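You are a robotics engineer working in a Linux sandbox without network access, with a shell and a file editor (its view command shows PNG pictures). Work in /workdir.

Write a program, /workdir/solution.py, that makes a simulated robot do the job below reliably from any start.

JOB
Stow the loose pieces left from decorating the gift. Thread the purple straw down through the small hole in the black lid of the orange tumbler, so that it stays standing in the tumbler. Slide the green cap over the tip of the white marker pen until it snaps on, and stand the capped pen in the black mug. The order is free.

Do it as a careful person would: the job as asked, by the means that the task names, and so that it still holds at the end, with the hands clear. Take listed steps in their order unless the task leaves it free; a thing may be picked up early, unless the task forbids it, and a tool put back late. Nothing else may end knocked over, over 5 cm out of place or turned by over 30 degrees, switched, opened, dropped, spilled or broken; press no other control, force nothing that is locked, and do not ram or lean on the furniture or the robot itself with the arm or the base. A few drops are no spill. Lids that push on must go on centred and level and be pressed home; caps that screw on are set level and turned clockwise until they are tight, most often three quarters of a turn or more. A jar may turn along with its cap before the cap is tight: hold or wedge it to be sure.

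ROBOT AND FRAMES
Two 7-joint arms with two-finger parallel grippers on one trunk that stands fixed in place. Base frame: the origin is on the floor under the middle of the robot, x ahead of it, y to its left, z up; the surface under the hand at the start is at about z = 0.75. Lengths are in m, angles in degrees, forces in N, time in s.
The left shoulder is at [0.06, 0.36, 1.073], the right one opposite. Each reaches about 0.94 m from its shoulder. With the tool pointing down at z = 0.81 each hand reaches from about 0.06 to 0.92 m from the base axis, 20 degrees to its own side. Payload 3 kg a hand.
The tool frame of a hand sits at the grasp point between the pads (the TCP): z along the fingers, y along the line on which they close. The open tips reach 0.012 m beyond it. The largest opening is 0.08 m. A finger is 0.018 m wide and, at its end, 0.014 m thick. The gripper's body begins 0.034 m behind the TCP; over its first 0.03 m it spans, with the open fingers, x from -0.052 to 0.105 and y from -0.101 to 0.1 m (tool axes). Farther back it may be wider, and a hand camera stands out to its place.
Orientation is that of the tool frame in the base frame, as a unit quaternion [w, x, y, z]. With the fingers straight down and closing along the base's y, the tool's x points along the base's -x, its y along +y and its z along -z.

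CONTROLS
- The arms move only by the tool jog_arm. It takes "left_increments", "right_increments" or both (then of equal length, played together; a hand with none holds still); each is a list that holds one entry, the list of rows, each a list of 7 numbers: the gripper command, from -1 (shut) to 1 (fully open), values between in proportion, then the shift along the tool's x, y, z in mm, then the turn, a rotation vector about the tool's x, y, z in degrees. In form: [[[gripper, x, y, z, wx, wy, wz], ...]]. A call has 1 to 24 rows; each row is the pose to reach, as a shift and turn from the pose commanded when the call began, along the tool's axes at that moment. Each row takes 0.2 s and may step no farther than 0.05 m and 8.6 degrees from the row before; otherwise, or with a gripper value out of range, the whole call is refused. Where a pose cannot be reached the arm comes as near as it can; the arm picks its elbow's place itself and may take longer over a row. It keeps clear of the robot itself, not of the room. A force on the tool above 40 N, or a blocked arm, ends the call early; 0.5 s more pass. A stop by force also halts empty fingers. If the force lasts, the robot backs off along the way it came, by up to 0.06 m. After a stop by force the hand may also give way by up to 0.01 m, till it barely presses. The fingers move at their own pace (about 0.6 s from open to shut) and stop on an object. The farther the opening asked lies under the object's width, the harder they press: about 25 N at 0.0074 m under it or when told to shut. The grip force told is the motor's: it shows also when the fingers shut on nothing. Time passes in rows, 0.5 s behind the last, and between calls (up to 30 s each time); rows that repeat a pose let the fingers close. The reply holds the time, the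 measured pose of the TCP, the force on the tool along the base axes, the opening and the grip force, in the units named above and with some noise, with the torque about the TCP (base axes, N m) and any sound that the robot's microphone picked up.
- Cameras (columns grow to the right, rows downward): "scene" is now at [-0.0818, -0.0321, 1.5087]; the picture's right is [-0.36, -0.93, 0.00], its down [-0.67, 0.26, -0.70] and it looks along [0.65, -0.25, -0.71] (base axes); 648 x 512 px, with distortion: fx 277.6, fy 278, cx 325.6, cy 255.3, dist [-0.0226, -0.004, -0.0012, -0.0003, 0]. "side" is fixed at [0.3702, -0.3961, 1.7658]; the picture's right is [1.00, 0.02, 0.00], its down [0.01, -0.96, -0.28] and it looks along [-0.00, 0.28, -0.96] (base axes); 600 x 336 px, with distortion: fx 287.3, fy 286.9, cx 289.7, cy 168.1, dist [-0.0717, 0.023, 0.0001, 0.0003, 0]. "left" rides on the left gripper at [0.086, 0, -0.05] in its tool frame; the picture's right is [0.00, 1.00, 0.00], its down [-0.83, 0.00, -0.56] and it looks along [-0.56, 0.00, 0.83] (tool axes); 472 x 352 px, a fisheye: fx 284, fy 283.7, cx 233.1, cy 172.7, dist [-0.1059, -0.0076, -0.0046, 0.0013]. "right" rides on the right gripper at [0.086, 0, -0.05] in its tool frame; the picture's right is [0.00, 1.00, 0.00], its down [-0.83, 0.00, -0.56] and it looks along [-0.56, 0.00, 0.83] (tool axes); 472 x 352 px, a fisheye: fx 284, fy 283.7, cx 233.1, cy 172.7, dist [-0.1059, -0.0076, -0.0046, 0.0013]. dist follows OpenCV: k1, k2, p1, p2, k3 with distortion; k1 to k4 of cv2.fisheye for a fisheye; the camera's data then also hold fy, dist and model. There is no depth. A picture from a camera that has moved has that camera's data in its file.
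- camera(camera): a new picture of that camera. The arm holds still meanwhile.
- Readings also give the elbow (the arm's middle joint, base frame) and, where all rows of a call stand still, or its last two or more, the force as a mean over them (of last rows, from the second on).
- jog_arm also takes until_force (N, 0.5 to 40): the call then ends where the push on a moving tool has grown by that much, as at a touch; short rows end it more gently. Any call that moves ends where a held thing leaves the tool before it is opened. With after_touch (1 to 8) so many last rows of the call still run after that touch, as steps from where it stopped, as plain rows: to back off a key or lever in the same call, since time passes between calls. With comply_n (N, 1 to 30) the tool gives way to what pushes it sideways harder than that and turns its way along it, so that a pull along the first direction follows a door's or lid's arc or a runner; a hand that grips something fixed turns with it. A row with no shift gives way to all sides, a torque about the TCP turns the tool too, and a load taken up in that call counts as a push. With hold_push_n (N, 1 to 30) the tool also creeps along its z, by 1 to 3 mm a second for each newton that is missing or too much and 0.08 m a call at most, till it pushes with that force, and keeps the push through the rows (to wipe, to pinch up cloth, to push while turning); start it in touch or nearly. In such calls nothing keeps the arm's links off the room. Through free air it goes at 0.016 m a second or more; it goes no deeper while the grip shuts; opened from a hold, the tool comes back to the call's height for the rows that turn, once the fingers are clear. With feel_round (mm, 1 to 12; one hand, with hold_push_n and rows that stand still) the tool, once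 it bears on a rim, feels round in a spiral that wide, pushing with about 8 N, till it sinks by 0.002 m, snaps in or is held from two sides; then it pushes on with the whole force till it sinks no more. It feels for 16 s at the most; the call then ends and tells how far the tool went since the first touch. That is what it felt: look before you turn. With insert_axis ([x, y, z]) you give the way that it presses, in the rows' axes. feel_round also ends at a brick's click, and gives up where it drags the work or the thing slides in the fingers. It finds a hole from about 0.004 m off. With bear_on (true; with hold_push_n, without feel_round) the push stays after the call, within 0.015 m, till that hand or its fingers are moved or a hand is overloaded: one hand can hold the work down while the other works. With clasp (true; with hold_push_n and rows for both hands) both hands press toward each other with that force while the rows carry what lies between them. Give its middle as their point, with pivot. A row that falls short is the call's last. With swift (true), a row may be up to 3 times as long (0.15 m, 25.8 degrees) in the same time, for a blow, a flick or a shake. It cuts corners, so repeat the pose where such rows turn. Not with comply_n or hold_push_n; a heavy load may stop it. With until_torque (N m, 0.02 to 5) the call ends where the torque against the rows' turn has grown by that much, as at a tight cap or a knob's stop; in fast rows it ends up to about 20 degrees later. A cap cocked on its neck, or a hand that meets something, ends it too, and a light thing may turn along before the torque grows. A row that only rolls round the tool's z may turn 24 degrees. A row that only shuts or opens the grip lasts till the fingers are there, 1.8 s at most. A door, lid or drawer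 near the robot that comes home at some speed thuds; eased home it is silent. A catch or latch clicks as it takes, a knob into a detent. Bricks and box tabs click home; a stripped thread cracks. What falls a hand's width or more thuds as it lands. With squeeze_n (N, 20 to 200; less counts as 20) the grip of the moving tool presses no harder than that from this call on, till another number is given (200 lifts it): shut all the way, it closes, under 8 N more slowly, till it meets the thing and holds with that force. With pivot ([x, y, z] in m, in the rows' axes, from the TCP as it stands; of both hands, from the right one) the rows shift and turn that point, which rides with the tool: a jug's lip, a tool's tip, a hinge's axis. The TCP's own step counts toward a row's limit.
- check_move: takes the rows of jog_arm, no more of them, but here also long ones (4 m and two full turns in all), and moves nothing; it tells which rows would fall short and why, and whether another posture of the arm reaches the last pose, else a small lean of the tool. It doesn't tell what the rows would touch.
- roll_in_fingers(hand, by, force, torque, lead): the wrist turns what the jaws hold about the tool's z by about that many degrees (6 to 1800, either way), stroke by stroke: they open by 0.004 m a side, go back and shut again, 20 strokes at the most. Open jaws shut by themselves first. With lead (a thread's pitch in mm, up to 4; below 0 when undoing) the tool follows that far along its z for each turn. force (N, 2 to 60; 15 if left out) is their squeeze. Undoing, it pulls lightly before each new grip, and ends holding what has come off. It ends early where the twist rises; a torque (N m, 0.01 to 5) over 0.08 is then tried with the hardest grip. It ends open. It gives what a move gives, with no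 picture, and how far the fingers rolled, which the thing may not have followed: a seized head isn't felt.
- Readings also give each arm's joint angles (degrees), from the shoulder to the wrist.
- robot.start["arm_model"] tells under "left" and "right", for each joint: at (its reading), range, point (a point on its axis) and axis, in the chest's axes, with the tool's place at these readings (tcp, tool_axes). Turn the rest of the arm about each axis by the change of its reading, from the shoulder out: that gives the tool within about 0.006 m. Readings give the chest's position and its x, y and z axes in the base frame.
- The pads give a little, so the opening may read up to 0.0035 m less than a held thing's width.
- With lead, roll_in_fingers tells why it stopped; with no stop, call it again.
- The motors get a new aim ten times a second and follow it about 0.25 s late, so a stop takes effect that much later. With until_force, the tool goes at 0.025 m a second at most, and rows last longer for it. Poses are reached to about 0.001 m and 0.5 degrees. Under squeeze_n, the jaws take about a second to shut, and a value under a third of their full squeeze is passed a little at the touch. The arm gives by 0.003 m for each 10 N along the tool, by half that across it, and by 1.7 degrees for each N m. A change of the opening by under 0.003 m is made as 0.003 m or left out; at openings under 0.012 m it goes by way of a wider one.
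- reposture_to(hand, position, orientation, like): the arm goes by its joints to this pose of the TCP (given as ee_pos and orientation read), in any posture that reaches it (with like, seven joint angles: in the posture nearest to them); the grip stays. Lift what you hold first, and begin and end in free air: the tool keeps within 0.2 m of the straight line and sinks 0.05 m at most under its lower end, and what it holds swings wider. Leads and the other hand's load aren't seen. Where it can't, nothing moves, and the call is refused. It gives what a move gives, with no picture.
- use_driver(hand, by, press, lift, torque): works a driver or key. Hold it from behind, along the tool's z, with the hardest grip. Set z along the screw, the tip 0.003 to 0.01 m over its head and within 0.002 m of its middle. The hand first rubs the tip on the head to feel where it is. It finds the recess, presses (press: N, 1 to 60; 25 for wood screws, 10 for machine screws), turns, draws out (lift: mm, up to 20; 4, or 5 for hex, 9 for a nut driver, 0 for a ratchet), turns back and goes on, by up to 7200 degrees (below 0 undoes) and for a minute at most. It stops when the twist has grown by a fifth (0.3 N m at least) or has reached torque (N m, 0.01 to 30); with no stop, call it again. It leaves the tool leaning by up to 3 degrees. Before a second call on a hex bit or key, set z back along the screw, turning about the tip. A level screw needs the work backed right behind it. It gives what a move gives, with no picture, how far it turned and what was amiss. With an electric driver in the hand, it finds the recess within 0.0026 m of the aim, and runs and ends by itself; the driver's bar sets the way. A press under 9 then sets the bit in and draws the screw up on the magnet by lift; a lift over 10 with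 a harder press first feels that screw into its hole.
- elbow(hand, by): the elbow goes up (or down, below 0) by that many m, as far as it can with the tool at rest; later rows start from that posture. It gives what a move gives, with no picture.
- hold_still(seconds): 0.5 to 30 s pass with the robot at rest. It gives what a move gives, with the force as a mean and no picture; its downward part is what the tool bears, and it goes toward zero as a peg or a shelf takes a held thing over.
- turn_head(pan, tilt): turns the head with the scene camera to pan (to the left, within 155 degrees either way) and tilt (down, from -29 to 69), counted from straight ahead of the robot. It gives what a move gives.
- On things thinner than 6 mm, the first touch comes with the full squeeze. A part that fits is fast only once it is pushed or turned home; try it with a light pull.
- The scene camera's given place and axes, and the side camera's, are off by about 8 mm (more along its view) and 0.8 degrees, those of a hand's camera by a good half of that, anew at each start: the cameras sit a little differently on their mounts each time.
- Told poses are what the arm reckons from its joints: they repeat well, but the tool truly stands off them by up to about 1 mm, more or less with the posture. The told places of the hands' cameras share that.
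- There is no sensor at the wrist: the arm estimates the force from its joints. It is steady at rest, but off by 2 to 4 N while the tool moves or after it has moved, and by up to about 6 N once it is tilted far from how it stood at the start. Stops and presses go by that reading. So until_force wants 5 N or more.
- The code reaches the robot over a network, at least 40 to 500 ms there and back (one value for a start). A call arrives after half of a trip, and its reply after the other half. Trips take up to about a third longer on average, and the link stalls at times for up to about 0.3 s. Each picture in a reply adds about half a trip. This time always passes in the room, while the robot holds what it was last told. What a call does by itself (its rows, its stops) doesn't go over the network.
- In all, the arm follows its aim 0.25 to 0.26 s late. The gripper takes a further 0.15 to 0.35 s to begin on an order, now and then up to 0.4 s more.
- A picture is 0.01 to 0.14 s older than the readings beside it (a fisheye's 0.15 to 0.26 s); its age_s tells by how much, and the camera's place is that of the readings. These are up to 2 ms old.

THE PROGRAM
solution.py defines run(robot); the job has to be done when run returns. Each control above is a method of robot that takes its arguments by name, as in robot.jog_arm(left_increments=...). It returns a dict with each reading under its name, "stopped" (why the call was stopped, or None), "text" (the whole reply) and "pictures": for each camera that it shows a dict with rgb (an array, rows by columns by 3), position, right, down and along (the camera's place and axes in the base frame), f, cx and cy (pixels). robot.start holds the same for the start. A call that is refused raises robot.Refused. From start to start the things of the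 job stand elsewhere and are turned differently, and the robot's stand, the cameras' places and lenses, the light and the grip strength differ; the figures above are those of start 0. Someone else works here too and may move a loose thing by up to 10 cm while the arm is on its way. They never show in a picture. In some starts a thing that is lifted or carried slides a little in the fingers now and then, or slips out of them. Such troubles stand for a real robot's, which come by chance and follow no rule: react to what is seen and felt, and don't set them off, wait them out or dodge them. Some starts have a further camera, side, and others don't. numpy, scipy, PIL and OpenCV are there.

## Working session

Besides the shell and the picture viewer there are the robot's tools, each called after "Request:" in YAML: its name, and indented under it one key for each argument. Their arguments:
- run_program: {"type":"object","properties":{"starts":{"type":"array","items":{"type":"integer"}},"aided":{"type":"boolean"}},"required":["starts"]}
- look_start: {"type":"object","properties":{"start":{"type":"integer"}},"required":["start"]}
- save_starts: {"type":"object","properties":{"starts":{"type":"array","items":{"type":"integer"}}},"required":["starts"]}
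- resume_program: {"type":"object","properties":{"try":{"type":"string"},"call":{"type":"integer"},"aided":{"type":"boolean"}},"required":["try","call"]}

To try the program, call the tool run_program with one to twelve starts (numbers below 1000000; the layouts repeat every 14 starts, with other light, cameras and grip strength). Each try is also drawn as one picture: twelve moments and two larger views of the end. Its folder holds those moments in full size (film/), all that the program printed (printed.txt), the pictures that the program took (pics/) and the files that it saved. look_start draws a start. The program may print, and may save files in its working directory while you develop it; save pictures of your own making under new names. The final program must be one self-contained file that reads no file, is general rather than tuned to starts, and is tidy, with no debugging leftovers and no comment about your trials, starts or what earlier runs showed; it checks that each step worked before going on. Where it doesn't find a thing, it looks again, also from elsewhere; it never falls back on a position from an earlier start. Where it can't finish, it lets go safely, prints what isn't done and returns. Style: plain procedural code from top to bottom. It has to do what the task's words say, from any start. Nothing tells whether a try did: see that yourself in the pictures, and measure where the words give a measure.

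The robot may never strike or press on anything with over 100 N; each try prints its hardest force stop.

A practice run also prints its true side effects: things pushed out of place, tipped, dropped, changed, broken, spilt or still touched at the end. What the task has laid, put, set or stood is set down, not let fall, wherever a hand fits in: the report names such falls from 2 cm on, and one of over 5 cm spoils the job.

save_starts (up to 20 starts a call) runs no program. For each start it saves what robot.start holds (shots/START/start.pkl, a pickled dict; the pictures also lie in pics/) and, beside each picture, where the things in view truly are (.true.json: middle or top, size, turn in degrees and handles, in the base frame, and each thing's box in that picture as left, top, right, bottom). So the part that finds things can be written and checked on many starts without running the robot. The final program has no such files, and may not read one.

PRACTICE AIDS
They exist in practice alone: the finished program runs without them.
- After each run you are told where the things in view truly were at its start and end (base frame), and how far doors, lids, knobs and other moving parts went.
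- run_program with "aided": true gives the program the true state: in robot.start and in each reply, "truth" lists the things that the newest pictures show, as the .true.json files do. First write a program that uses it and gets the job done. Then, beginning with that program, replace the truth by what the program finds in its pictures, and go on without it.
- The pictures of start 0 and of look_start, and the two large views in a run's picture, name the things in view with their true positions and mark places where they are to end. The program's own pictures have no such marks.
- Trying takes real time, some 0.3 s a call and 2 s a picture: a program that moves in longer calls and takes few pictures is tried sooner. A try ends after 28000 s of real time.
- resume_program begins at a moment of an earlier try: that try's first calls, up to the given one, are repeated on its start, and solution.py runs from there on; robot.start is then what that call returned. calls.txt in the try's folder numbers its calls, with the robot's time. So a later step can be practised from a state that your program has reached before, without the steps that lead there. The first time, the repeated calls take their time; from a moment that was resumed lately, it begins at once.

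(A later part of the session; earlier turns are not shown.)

View /workdir/v/a.png

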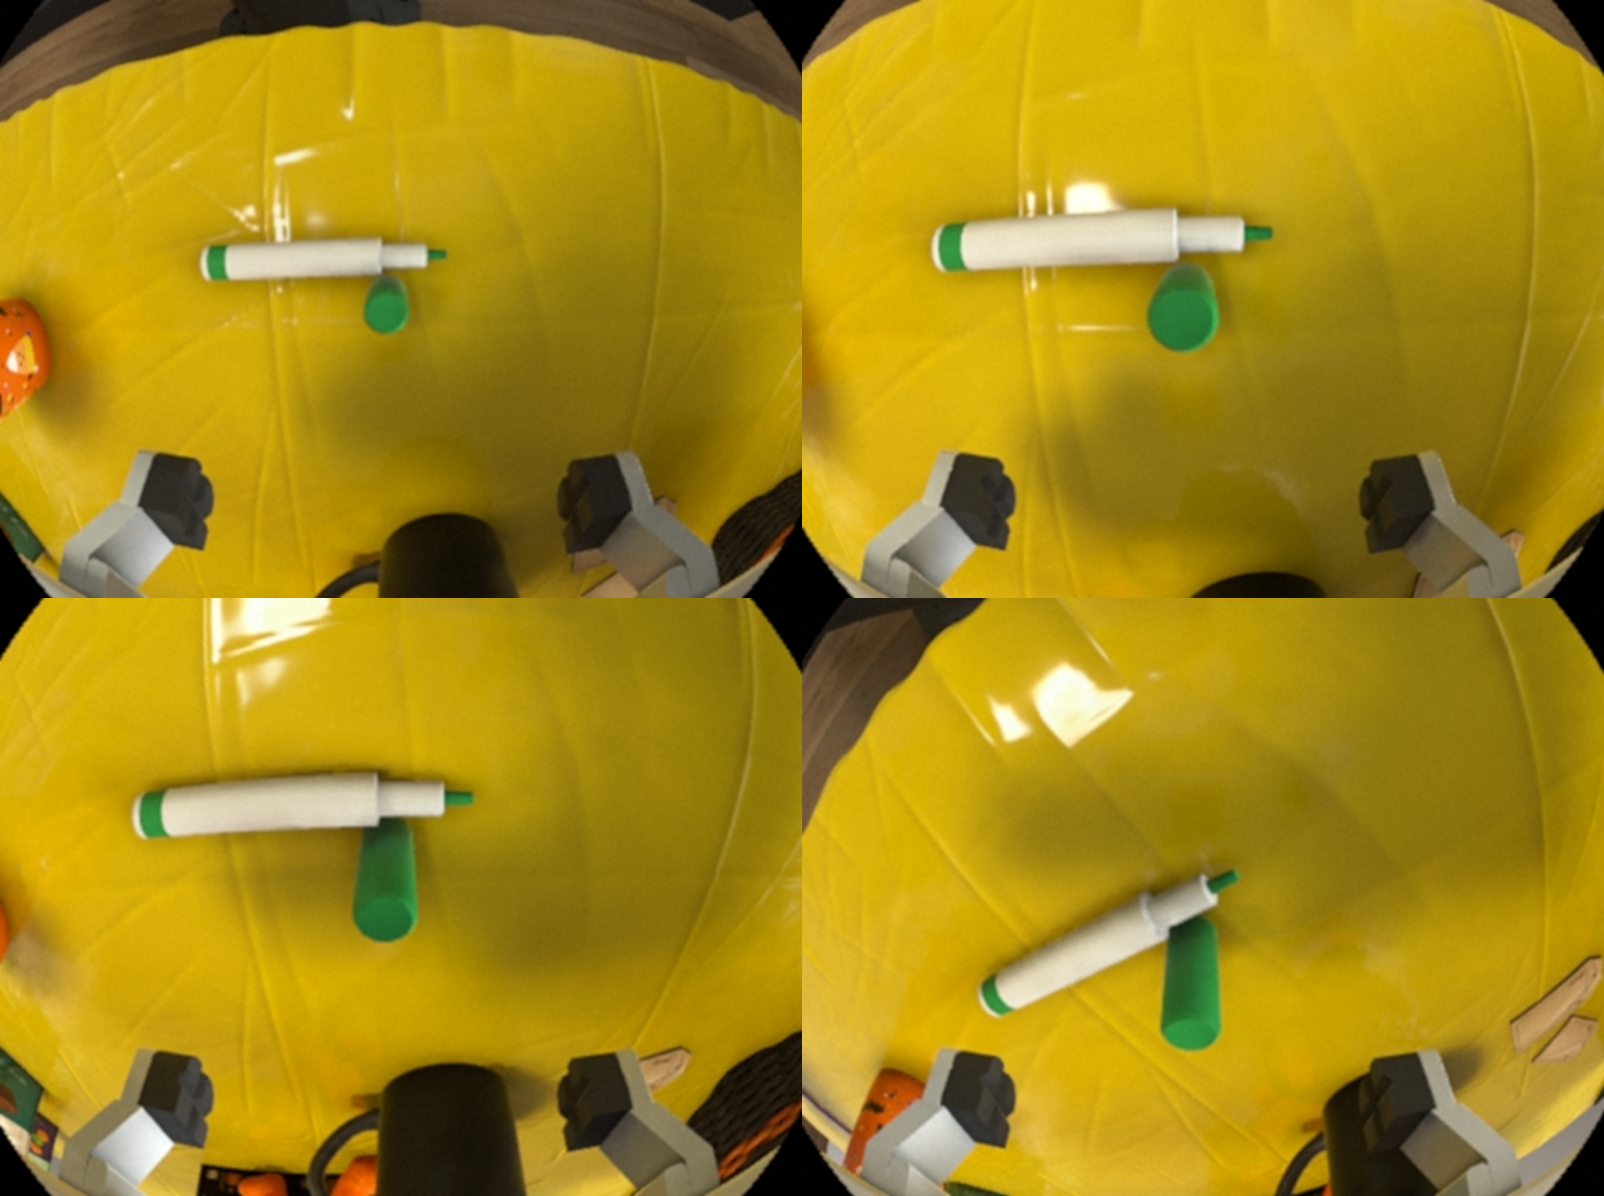

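View /workdir/v/b.png

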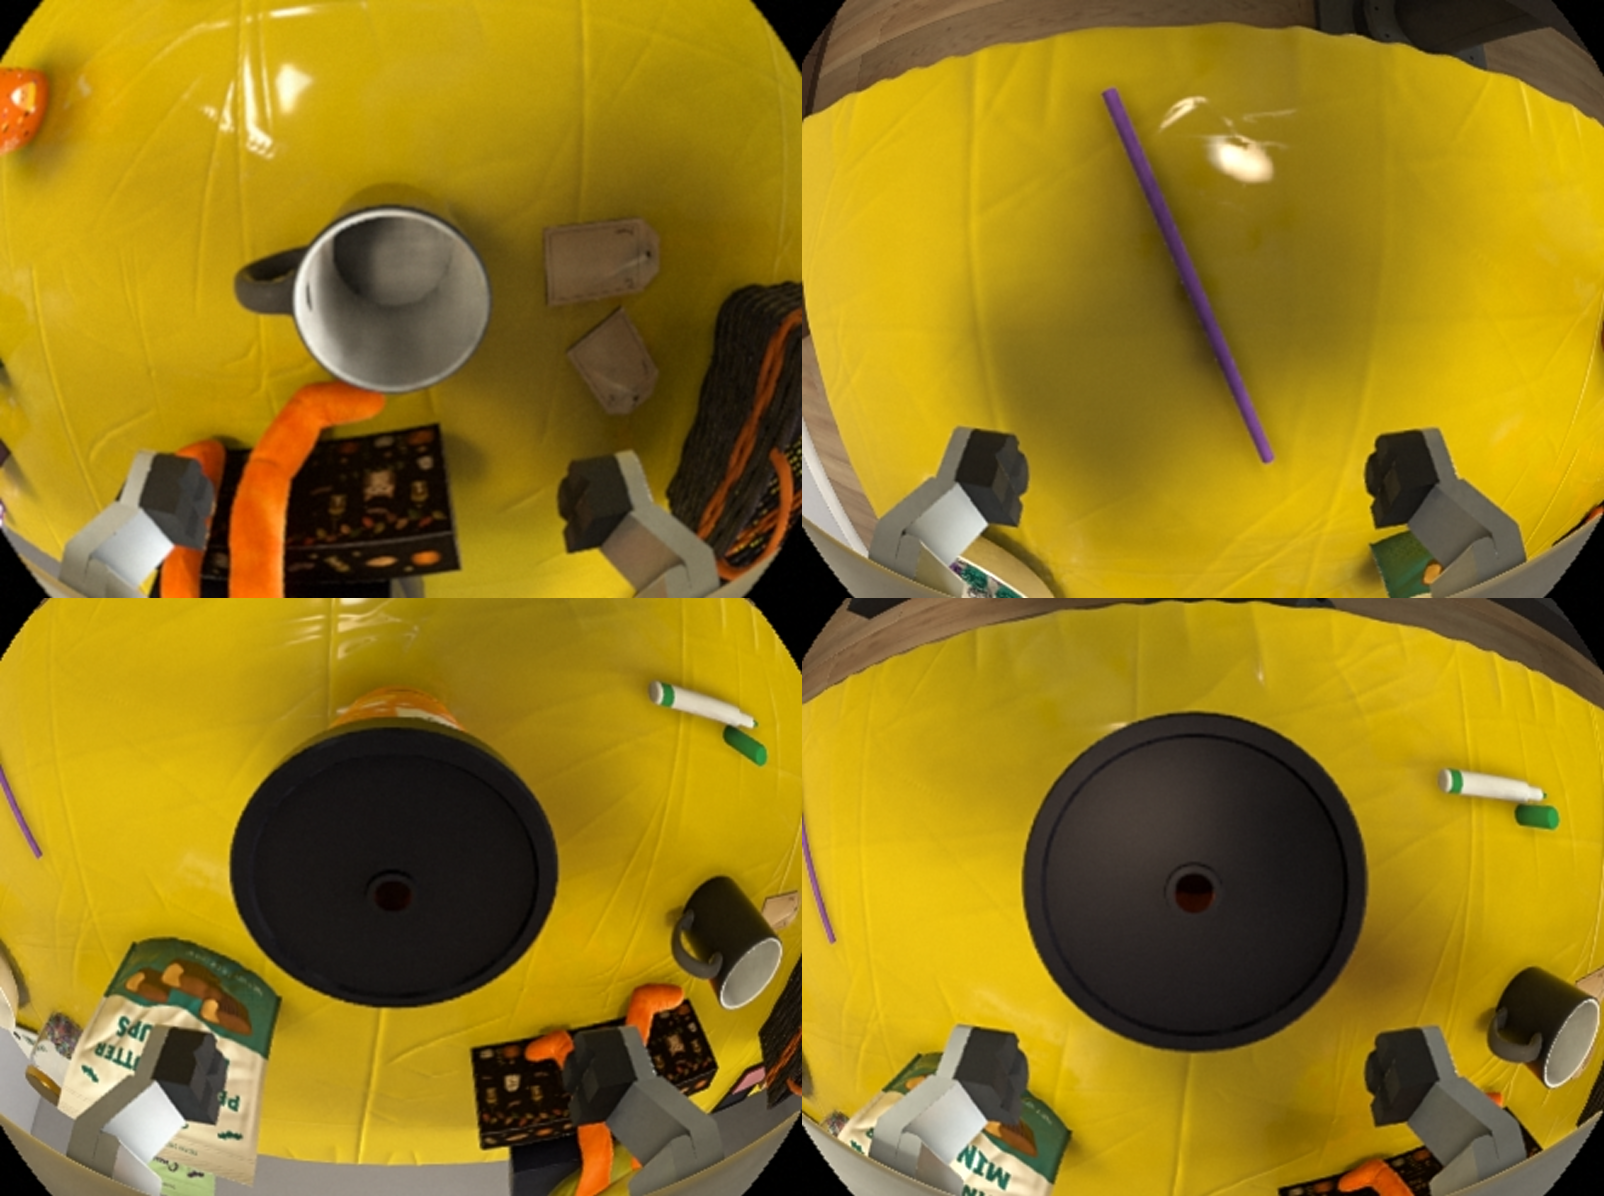

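View /workdir/runs/002_start0/film.png

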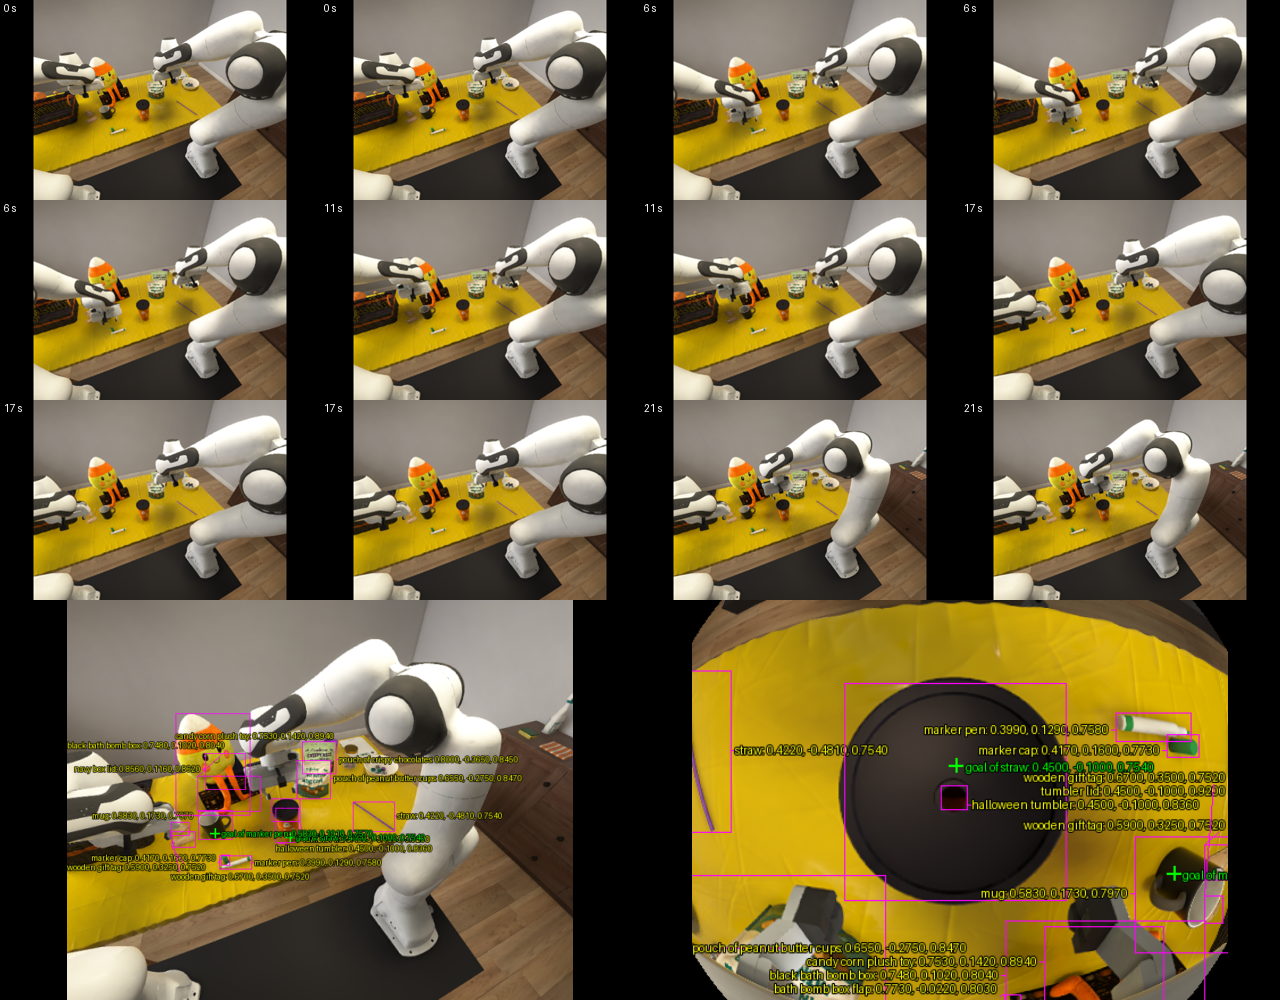

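```bash
cd /workdir; cat > explore_base.py <<'E'
import numpy as np, cv2, pickle, time
from scipy.spatial.transform import Rotation as Rot
S={}
np.set_printoptions(precision=4,suppress=True)
def pose(h):
    r=S['r'];q=r[h+'_orientation']
    return np.array(r[h+'_ee_pos'],float), Rot.from_quat([q[1],q[2],q[3],q[0]]).as_matrix()
def frame(z,x):
    z=np.array(z,float); z/=np.linalg.norm(z); x=np.array(x,float); x-=z*(x@z); x/=np.linalg.norm(x)
    return np.column_stack([x,np.cross(z,x),z])
def jog(robot,h,rows,**kw):
    r=robot.jog_arm(**{h+'_increments':[[[float(x) for x in row] for row in rows]]},**kw)
    S['r']=r
    extra={k:v for k,v in r.items() if not k.startswith(('left_','right_','chest','head','text','pictures','truth','clock')) and 'joints allow' not in k and v is not None}
    print('   ',r['clock'],h,r[h+'_ee_pos'],'F',r[h+'_wrist_force'],'gap',r[h+'_finger_gap'],r[h+'_grip_force'],np.round(r[h+'_joint angles']).astype(int),extra)
    return r
def move(robot,h,p,R,g=None,step=0.04,turn=8.0,**kw):
    if g is not None: S[h]=g
    print('move',h,np.round(p,4))
    while True:
        p0,R0=pose(h)
        d=R0.T@(np.array(p)-p0); w=Rot.from_matrix(R0.T@R).as_rotvec(degrees=True)
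        n=max(1,int(np.ceil(max(np.linalg.norm(d)/step,np.linalg.norm(w)/turn))))
        r=jog(robot,h,[[S[h],*(d*1000*i/n),*(w*i/n)] for i in range(1,min(n,24)+1)],**kw)
        if n<=24 or r['stopped']: return r
def grip(robot,h,g,**kw):
    S[h]=g
    return jog(robot,h,[[g,0,0,0,0,0,0]]*2,**kw)
def snap(robot,c,name):
    r=robot.camera(camera=c); S['r']=r
    pickle.dump(r,open(name+'.pkl','wb'))
    for t in r.get('truth',[]):
        if t['name'] in('marker pen','marker cap','straw'): print('  truth',name,t['name'],t['centre'],t['yaw'],t['tilt'])
    return r
def look(robot,h,target,dist,az,el,name):
    a=-np.array([np.cos(np.radians(az))*np.cos(np.radians(el)),np.sin(np.radians(az))*np.cos(np.radians(el)),np.sin(np.radians(el))])
    rt=np.array([np.sin(np.radians(az)),-np.cos(np.radians(az)),0])
    C=np.column_stack([rt,np.cross(a,rt),a])
    Ct=np.column_stack([[0,1,0],[-0.8267,0,-0.5628],[-0.5628,0,0.8267]])
    R=C@Ct.T
    U,_,V=np.linalg.svd(R);R=U@V
    p=np.array(target)-a*dist-R@np.array([0.086,0,-0.05])
    move(robot,h,p,R)
    return snap(robot,h,name)
def init(robot):
    S.update(r=robot.start,left=1.0,right=1.0)
    for h in('left','right'):
        S[h]=-1.0 if robot.start[h+'_grip_force']>5 else robot.start[h+'_finger_gap']/0.04-1
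E
cat explore_base.py > solution.py; cat >> solution.py <<'E'
def run(robot):
    init(robot)
    D=frame([0,0,-1],[-1,0,0])
    move(robot,'right',[0.38,-0.35,1.02],D)
    move(robot,'left',[0.38,0.35,1.02],D)
    S['r']=robot.turn_head(pan=5,tilt=55)
    snap(robot,'scene','s0')
    move(robot,'left',[0.417,0.16,0.83],D)
    move(robot,'left',[0.417,0.16,0.83],D)
    snap(robot,'left','c0')
    move(robot,'left',[0.417,0.16,0.787],D,g=-0.2,step=0.015)
    move(robot,'left',[0.417,0.16,0.787],D)
    snap(robot,'left','c1')
    grip(robot,'left',-1)
    move(robot,'left',[0.417,0.16,0.85],D,step=0.02)
    snap(robot,'left','c2')
    move(robot,'left',[0.40,0.40,0.92],D)
    P=frame([0,0,-1],[0,1,0])
    move(robot,'right',[0.36,0.09,1.02],P)
    move(robot,'right',[0.399,0.108,0.86],P)
    snap(robot,'right','p0')
    move(robot,'right',[0.399,0.108,0.775],P,g=0)
    move(robot,'right',[0.399,0.108,0.755],P,step=0.002,until_force=6)
    p,R=pose('right')
    move(robot,'right',p+[0,0,0.002],P)
    snap(robot,'right','p1')
    grip(robot,'right',-1)
    move(robot,'right',[0.399,0.108,0.85],P)
    snap(robot,'right','p2')
    a=np.array([0,1,1])/2**.5
    RP=frame([0,1,-1],a); RC=frame(-a,[-1,0,0])
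    p=np.array([0.40,0.12,0.93])
    move(robot,'right',p,RP)
    move(robot,'right',p,RP)
    base=p+RP[:,2]*0.004
    move(robot,'left',base+a*0.17,RC)
    move(robot,'left',base+a*0.125,RC)
    move(robot,'left',base+a*0.125,RC)
    snap(robot,'right','m0'); snap(robot,'left','m1'); snap(robot,'scene','m2')
    p0,R0=pose('left')
    print(robot.check_move(left_increments=[[[-1,0,0,5*i,0,0,0] for i in range(1,15)]])['text'])
E
cat > mont.py <<'E'
import sys,pickle,cv2,numpy as np
d=sys.argv[1]; names=sys.argv[2].split(','); cols=int(sys.argv[3]) if len(sys.argv)>3 else 3; sc=float(sys.argv[4]) if len(sys.argv)>4 else 1.0
ims=[]
for n in names:
    try:
        r=pickle.load(open(f'{d}/{n}.pkl','rb')); im=list(r['pictures'].values())[0]['rgb'][:,:,::-1]
    except FileNotFoundError:
        im=cv2.imread(f'{d}/{n}.png')
    im=cv2.resize(im,(int(472*sc),int(352*sc)),interpolation=cv2.INTER_CUBIC).copy()
    cv2.putText(im,n,(5,15),0,0.5,(255,255,255),1); ims.append(im)
while len(ims)%cols: ims.append(np.zeros_like(ims[0]))
cv2.imwrite('v/m.png',np.vstack([np.hstack(ims[i:i+cols]) for i in range(0,len(ims),cols)]))
E
```

```text
(no output)
```

Request:
run_program:
  starts: [0]
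  aided: true

```text
start 0: the program crashed; ended at 5 s after 4 calls; force stops 0; side effects: none; picture: runs/003_start0/film.png
truly, at the start (base frame, m): straw middle [0.422, -0.481, 0.754], turned -157.0 degrees; straw hole top [0.45, -0.1, 0.754], turned -100.0 degrees; marker pen middle [0.399, 0.129, 0.758], turned 1.0 degrees; mug top [0.583, 0.191, 0.757], turned -89.0 degrees; mug middle [0.583, 0.173, 0.797], turned -89.0 degrees; candy corn plush toy middle [0.753, 0.142, 0.894]; tumbler lid middle [0.45, -0.1, 0.92], turned -90.0 degrees; wooden gift tag middle [0.59, 0.325, 0.752], turned -82.0 degrees; black bath bomb box middle [0.748, 0.102, 0.804], turned -79.0 degrees; pouch of peanut butter cups middle [0.655, -0.275, 0.847], turned -112.0 degrees; wooden gift tag middle [0.67, 0.35, 0.752], turned -140.0 degrees; halloween tumbler middle [0.45, -0.1, 0.836], turned -90.0 degrees; marker cap middle [0.417, 0.16, 0.773], turned -90.0 degrees; navy box lid middle [0.856, 0.116, 0.862], turned -78.0 degrees; navy gift box middle [0.856, 0.116, 0.816], turned -78.0 degrees; bath bomb box flap middle [0.773, -0.022, 0.803], turned to 0.0 degrees (shut 0.0, open 150.0)
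truly, at the end (base frame, m): straw middle [0.422, -0.481, 0.754], turned -157.0 degrees; straw hole top [0.45, -0.1, 0.754], turned -100.0 degrees; marker pen middle [0.399, 0.129, 0.758], turned 1.0 degrees; mug top [0.583, 0.191, 0.757], turned -89.0 degrees; tumbler lid middle [0.45, -0.1, 0.92], turned -90.0 degrees; marker cap middle [0.417, 0.16, 0.773], turned -90.0 degrees; halloween tumbler middle [0.45, -0.1, 0.836], turned -90.0 degrees; wooden gift tag middle [0.59, 0.325, 0.752], turned -82.0 degrees; pouch of peanut butter cups middle [0.655, -0.275, 0.847], turned -112.0 degrees; mug middle [0.583, 0.173, 0.797], turned -89.0 degrees; wooden gift tag middle [0.67, 0.35, 0.752], turned -140.0 degrees
truly, parts that move: bath bomb box flap turns from 0 (shut) to 150 (open) degrees: 0 at the start, 0 to 0 on the way, 0 at the end
move right [ 0.38 -0.35  1.02]
    1.4 right [0.3792, -0.3506, 1.0198] F [0.3, -0.4, -2.3] gap 0.0799 0.0 [  1 -39   1 163   1  56   1] {}
move left [0.38 0.35 1.02]
    3.4 left [0.3801, 0.3495, 1.0201] F [0.5, -1.0, 1.6] gap 0.0799 0.0 [  4 -39  -2 162  -2  56   3] {}
  truth s0 straw [0.422, -0.481, 0.754] -157.0 0
  truth s0 marker pen [0.399, 0.129, 0.758] 1.0 90
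  truth s0 marker cap [0.417, 0.16, 0.773] -90.0 0
move left [0.417 0.16  0.83 ]
Traceback (most recent call last):
  File "solution.py", line 56, in run
    move(robot,'left',[0.417,0.16,0.83],D)
    ~~~~^^^^^^^^^^^^^^^^^^^^^^^^^^^^^^^^^^
  File "solution.py", line 21, in move
    p0,R0=pose(h)
          ~~~~^^^
  File "solution.py", line 6, in pose
    r=S['r'];q=r[h+'_orientation']
               ~^^^^^^^^^^^^^^^^^^
KeyError: 'left_orientation'
```

```bash
cd /workdir; sed -i "s/r=robot.camera(camera=c); S\['r'\]=r/r=robot.camera(camera=c)/" explore_base.py solution.py
```

```text
(no output)
```

Request:
run_program:
  starts: [0]
  aided: true

```text
start 0: the program ran to its end; ended at 34 s after 33 calls; force stops 0; side effects: marker/cap is still touched; picture: runs/004_start0/film.png
truly, at the start (base frame, m): straw middle [0.422, -0.481, 0.754], turned -157.0 degrees; straw hole top [0.45, -0.1, 0.754], turned -100.0 degrees; marker pen middle [0.399, 0.129, 0.758], turned 1.0 degrees; mug top [0.583, 0.191, 0.757], turned -89.0 degrees; mug middle [0.583, 0.173, 0.797], turned -89.0 degrees; candy corn plush toy middle [0.753, 0.142, 0.894]; tumbler lid middle [0.45, -0.1, 0.92], turned -90.0 degrees; wooden gift tag middle [0.59, 0.325, 0.752], turned -82.0 degrees; black bath bomb box middle [0.748, 0.102, 0.804], turned -79.0 degrees; pouch of peanut butter cups middle [0.655, -0.275, 0.847], turned -112.0 degrees; wooden gift tag middle [0.67, 0.35, 0.752], turned -140.0 degrees; halloween tumbler middle [0.45, -0.1, 0.836], turned -90.0 degrees; marker cap middle [0.417, 0.16, 0.773], turned -90.0 degrees; navy box lid middle [0.856, 0.116, 0.862], turned -78.0 degrees; navy gift box middle [0.856, 0.116, 0.816], turned -78.0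 degrees; bath bomb box flap middle [0.773, -0.022, 0.803], turned to 0.0 degrees (shut 0.0, open 150.0)
truly, at the end (base frame, m): straw middle [0.422, -0.481, 0.754], turned -157.0 degrees; straw hole top [0.45, -0.1, 0.754], turned -100.0 degrees; marker pen middle [0.41, 0.122, 0.758], turned -12.0 degrees; mug top [0.583, 0.191, 0.757], turned -89.0 degrees; marker cap middle [0.4, 0.201, 1.006], turned -90.0 degrees; tumbler lid middle [0.45, -0.1, 0.92], turned -90.0 degrees; mug middle [0.583, 0.173, 0.797], turned -89.0 degrees; halloween tumbler middle [0.45, -0.1, 0.836], turned -90.0 degrees; wooden gift tag middle [0.59, 0.325, 0.752], turned -82.0 degrees; black bath bomb box middle [0.748, 0.102, 0.804], turned -79.0 degrees; wooden gift tag middle [0.67, 0.35, 0.752], turned -140.0 degrees; bath bomb box flap middle [0.773, -0.022, 0.803], turned to 0.0 degrees (shut 0.0, open 150.0); candy corn plush toy middle [0.753, 0.142, 0.894]
truly, parts that move: bath bomb box flap turns from 0 (shut) to 150 (open) degrees: 0 at the start, 0 to 0 on the way, 0 at the end
, -0.7, -0.4] gap 0.04 0.0 [-70 -60 124 114  69  50 103] {'stopped': "stopped in row 10 (right hand): the force on the tool changed by as much as was asked; the commanded pose now lies on the row's line, as far along as the tool got", 'stopped in row 10 (right hand)': "the force on the tool changed by as much as was asked; the commanded pose now lies on the row's line, as far along as the tool got"}
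move right [0.3995 0.108  0.7646]
    24.4 right [0.3991, 0.1085, 0.7648] F [-1.4, 0.4, -1.1] gap 0.04 0.0 [-70 -60 123 113  69  51 104] {}
  truth p1 straw [0.422, -0.481, 0.754] -157.0 0
  truth p1 marker pen [0.399, 0.129, 0.758] 1.0 90
  truth p1 marker cap [0.401, 0.399, 0.907] -90.0 0
    25.9 right [0.3991, 0.1084, 0.7647] F [-1.2, 0.3, -1.1] gap 0.0158 25.2 [-70 -60 123 113  69  51 104] {}
move right [0.399 0.108 0.85 ]
    27.0 right [0.3984, 0.1073, 0.8499] F [0.0, -1.2, -0.6] gap 0.0158 25.4 [-64 -52 114 117  61  56 106] {}
  truth p2 straw [0.422, -0.481, 0.754] -157.0 0
  truth p2 marker pen [0.398, 0.128, 0.844] 0.0 90
  truth p2 marker cap [0.401, 0.399, 0.907] -90.0 0
move right [0.4  0.12 0.93]
    28.7 right [0.3994, 0.1173, 0.9112] F [-2.2, -2.7, -0.3] gap 0.0 19.3 [-64 -33 115 128  93  43  74] {'stopped': 'stopped in row 5 (right hand): the held thing left the tool; the commanded pose is now the measured one', 'heard': 'thud', 'stopped in row 5 (right hand)': 'the held thing left the tool; the commanded pose is now the measured one'}
move right [0.4  0.12 0.93]
    29.7 right [0.4003, 0.1204, 0.9295] F [-2.4, -2.3, -0.6] gap 0.0 19.2 [-65 -28 115 130 104  46  63] {}
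move left [0.4    0.243  1.0474]
    31.4 left [0.4, 0.2433, 1.0479] F [-0.8, -2.2, 3.1] gap 0.0175 25.1 [ 21 -34 -20 160  41  57 -20] {}
move left [0.4    0.2112 1.0156]
    32.4 left [0.4, 0.2108, 1.0145] F [0.1, -1.8, 1.8] gap 0.0175 25.2 [ 26 -29 -18 161  49  50 -24] {}
move left [0.4    0.2112 1.0156]
    33.2 left [0.3999, 0.211, 1.0158] F [0.1, -0.5, 2.7] gap 0.0175 25.5 [ 26 -30 -18 161  49  50 -24] {}
  truth m0 straw [0.422, -0.481, 0.754] -157.0 0
  truth m0 marker pen [0.41, 0.122, 0.758] -12.0 90
  truth m0 marker cap [0.4, 0.202, 1.006] -90.0 45
  truth m1 straw [0.422, -0.481, 0.754] -157.0 0
  truth m1 marker pen [0.41, 0.122, 0.758] -12.0 90
  truth m1 marker cap [0.4, 0.201, 1.006] -90.0 45
  truth m2 straw [0.422, -0.481, 0.754] -157.0 0
  truth m2 marker pen [0.41, 0.122, 0.758] -12.0 90
  truth m2 marker cap [0.4, 0.202, 1.006] -90.0 45
every row is in reach
```

```bash
cd /workdir; cut -c1-160 runs/004_start0/printed.txt | head -42; python3 mont.py runs/004_start0 s0,c0,c1,c2,p0,p1,p2,m1,m2 3
```

```text
move right [ 0.38 -0.35  1.02]
    1.4 right [0.3796, -0.3507, 1.0195] F [0.1, -0.4, -2.4] gap 0.0799 0.0 [  1 -39   1 162   1  56   1] {}
move left [0.38 0.35 1.02]
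    3.4 left [0.3794, 0.3499, 1.02] F [0.2, -1.0, 1.6] gap 0.0799 0.0 [  4 -39  -2 163  -2  56   3] {}
  truth s0 straw [0.422, -0.481, 0.754] -157.0 0
  truth s0 marker pen [0.399, 0.129, 0.758] 1.0 90
  truth s0 marker cap [0.417, 0.16, 0.773] -90.0 0
move left [0.417 0.16  0.83 ]
    6.8 left [0.4169, 0.1599, 0.8305] F [0.2, -0.5, 2.2] gap 0.0799 0.0 [ 15   8  13 154  -6  19  33] {}
move left [0.417 0.16  0.83 ]
    7.6 left [0.4172, 0.1599, 0.8307] F [0.3, -0.5, 2.6] gap 0.0799 0.1 [ 15   8  13 154  -5  18  33] {}
  truth c0 straw [0.422, -0.481, 0.754] -157.0 0
  truth c0 marker pen [0.399, 0.129, 0.758] 1.0 90
  truth c0 marker cap [0.417, 0.16, 0.773] -90.0 0
move left [0.417 0.16  0.787]
    9.4 left [0.4173, 0.1602, 0.786] F [0.1, -0.8, 2.0] gap 0.0322 0.1 [ 18  16   9 153 -11  11  37] {}
move left [0.417 0.16  0.787]
    10.1 left [0.4173, 0.1601, 0.7871] F [-0.3, -1.8, 1.9] gap 0.0322 0.1 [ 19  16   8 153 -12  11  39] {}
  truth c1 straw [0.422, -0.481, 0.754] -157.0 0
  truth c1 marker pen [0.399, 0.129, 0.758] 1.0 90
  truth c1 marker cap [0.417, 0.16, 0.773] -90.0 0
    11.6 left [0.4173, 0.1602, 0.787] F [-0.3, -2.0, 1.8] gap 0.0175 24.7 [ 19  16   8 153 -12  11  39] {}
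move left [0.417 0.16  0.85 ]
    13.1 left [0.4168, 0.1601, 0.8504] F [-0.1, -0.8, 0.8] gap 0.0175 25.3 [ 15   4  14 155  -2  22  31] {}
  truth c2 straw [0.422, -0.481, 0.754] -157.0 0
  truth c2 marker pen [0.399, 0.129, 0.758] 1.0 90
  truth c2 marker cap [0.417, 0.16, 0.837] -90.0 0
move left [0.4  0.4  0.92]
    15.2 left [0.4, 0.3994, 0.9209] F [-0.9, -1.2, 2.0] gap 0.0175 24.7 [ -2 -20  -5 166  -3  34  -4] {}
move right [0.36 0.09 1.02]
    18.3 right [0.3589, 0.0894, 1.0201] F [0.1, -2.2, -1.0] gap 0.0799 0.0 [-41 -35  89 122  39  65 119] {}
move right [0.399 0.108 0.86 ]
    19.9 right [0.3986, 0.1091, 0.8601] F [-0.6, -0.2, -1.6] gap 0.0799 0.0 [-64 -51 113 117  60  56 107] {}
  truth p0 straw [0.422, -0.481, 0.754] -157.0 0
  truth p0 marker pen [0.399, 0.129, 0.758] 1.0 90
  truth p0 marker cap [0.401, 0.399, 0.907] -90.0 0
move right [0.399 0.108 0.775]
    21.1 right [0.3987, 0.1087, 0.775] F [-1.1, 1.0, 0.1] gap 0.04 0.1 [-70 -58 123 114  68  51 103] {}
move right [0.399 0.108 0.755]
    23.6 right [0.3995, 0.108, 0.7626] F [-1.8, -0.7, -0.4] gap 0.04 0.0 [-70 -60 124 114  69  50 103] {'stopped': "stopped in row 10 (right hand): the force on
move right [0.3995 0.108  0.7646]
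    24.4 right [0.3991, 0.1085, 0.7648] F [-1.4, 0.4, -1.1] gap 0.04 0.0 [-70 -60 123 113  69  51 104] {}
```

View /workdir/v/m.png

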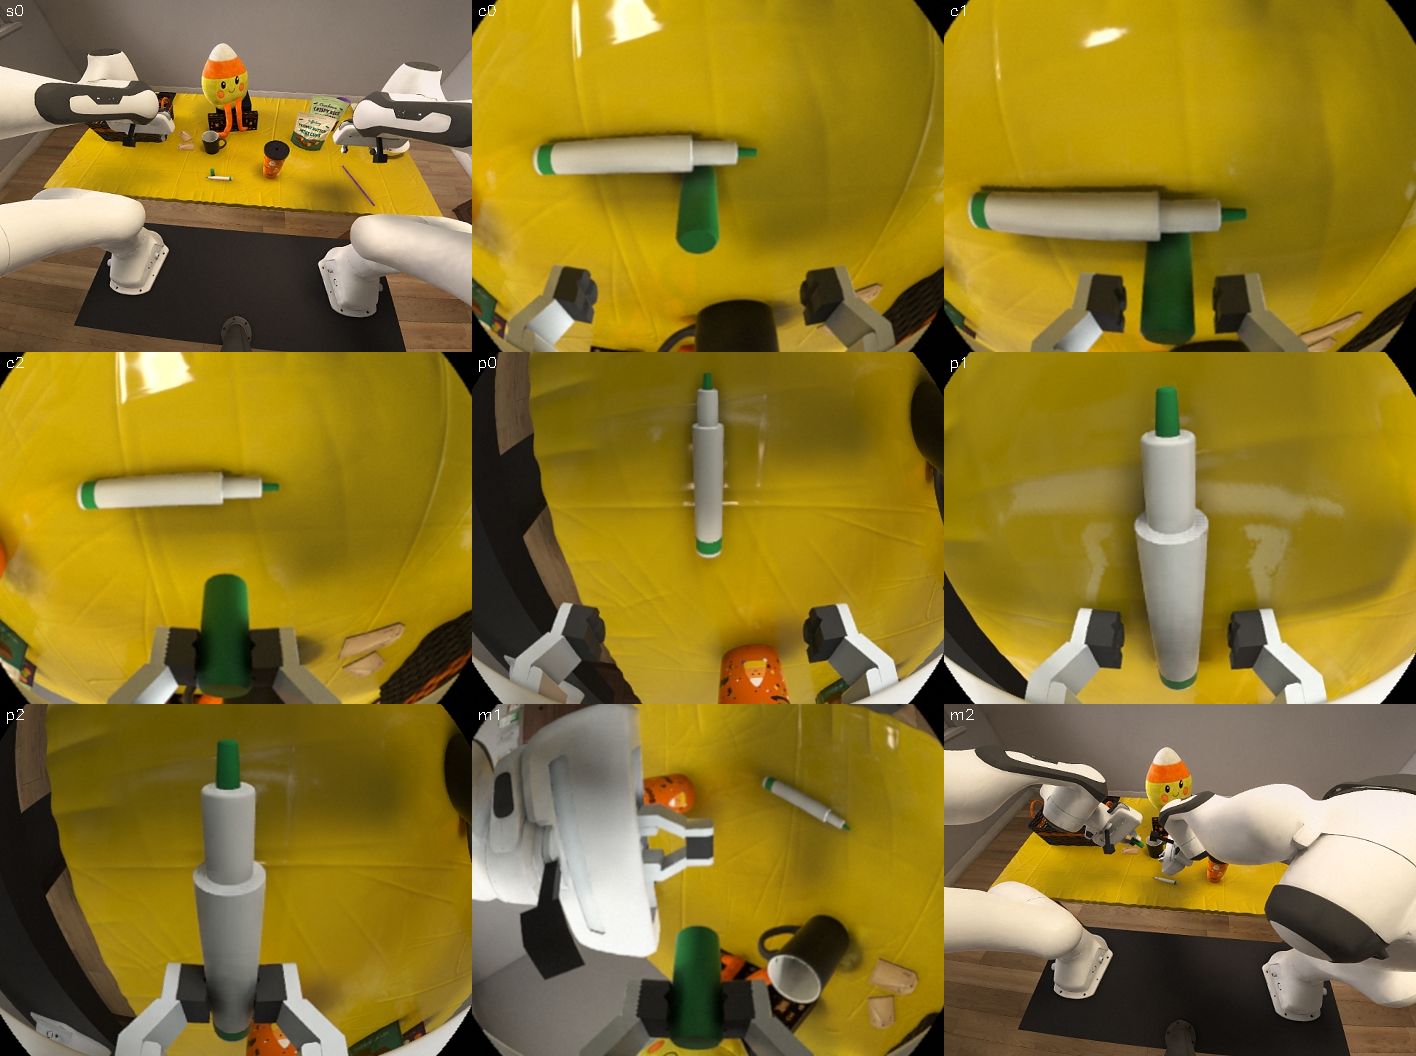

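```bash
cd /workdir; cat explore_base.py > solution.py; cat >> solution.py <<'E'
def tr(r,n):
    return [t for t in r['truth'] if t['name']==n and 'centre' in t][0]
def run(robot):
    init(robot)
    D=frame([0,0,-1],[-1,0,0])
    move(robot,'right',[0.38,-0.35,1.02],D)
    move(robot,'left',[0.38,0.35,1.02],D)
    S['r']=robot.turn_head(pan=5,tilt=55)
    r=snap(robot,'scene','s0')
    cx,cy,_=tr(r,'marker cap')['centre']
    move(robot,'left',[cx,cy,0.83],D)
    r=snap(robot,'left','c0')
    cx,cy,_=tr(r,'marker cap')['centre']
    move(robot,'left',[cx,cy,0.83],D)
    move(robot,'left',[cx,cy,0.787],D,g=-0.2,step=0.015)
    move(robot,'left',[cx,cy,0.787],D)
    grip(robot,'left',-1)
    move(robot,'left',[cx,cy,0.85],D,step=0.02)
    r=snap(robot,'left','c2')
    px,py,_=tr(r,'marker pen')['centre']
    move(robot,'left',[0.40,0.45,0.92],D)
    P=frame([0,0,-1],[0,1,0])
    move(robot,'right',[0.36,0.09,1.02],P)
    move(robot,'right',[px,py-0.021,0.86],P)
    r=snap(robot,'right','p0')
    px,py,_=tr(r,'marker pen')['centre']
    move(robot,'right',[px,py-0.021,0.86],P)
    move(robot,'right',[px,py-0.021,0.775],P,g=0)
    move(robot,'right',[px,py-0.021,0.755],P,step=0.002,until_force=6)
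    p,R=pose('right')
    move(robot,'right',p+[0,0,0.0005],P)
    grip(robot,'right',-1)
    move(robot,'right',[px,py-0.021,0.85],P)
    snap(robot,'right','p2')
    a=np.array([0,1,1])/2**.5
    RP=frame([0,1,-1],a); RC=frame(-a,[-1,0,0])
    p=np.array([0.40,0.14,0.93])
    move(robot,'right',p,RP)
    move(robot,'right',p,RP)
    base=p+RP[:,2]*0.005
    move(robot,'left',base+a*0.17,RC)
    move(robot,'left',base+a*0.122,RC)
    move(robot,'left',base+a*0.122,RC)
    snap(robot,'right','m0'); snap(robot,'left','m1')
    move(robot,'left',base+a*0.111,RC,step=0.002,until_force=6)
    snap(robot,'right','m2'); snap(robot,'left','m3')
    move(robot,'left',base+a*0.08,RC,step=0.002,until_force=8)
    snap(robot,'right','m4'); snap(robot,'left','m5'); snap(robot,'scene','m6')
E
```

```text
(no output)
```

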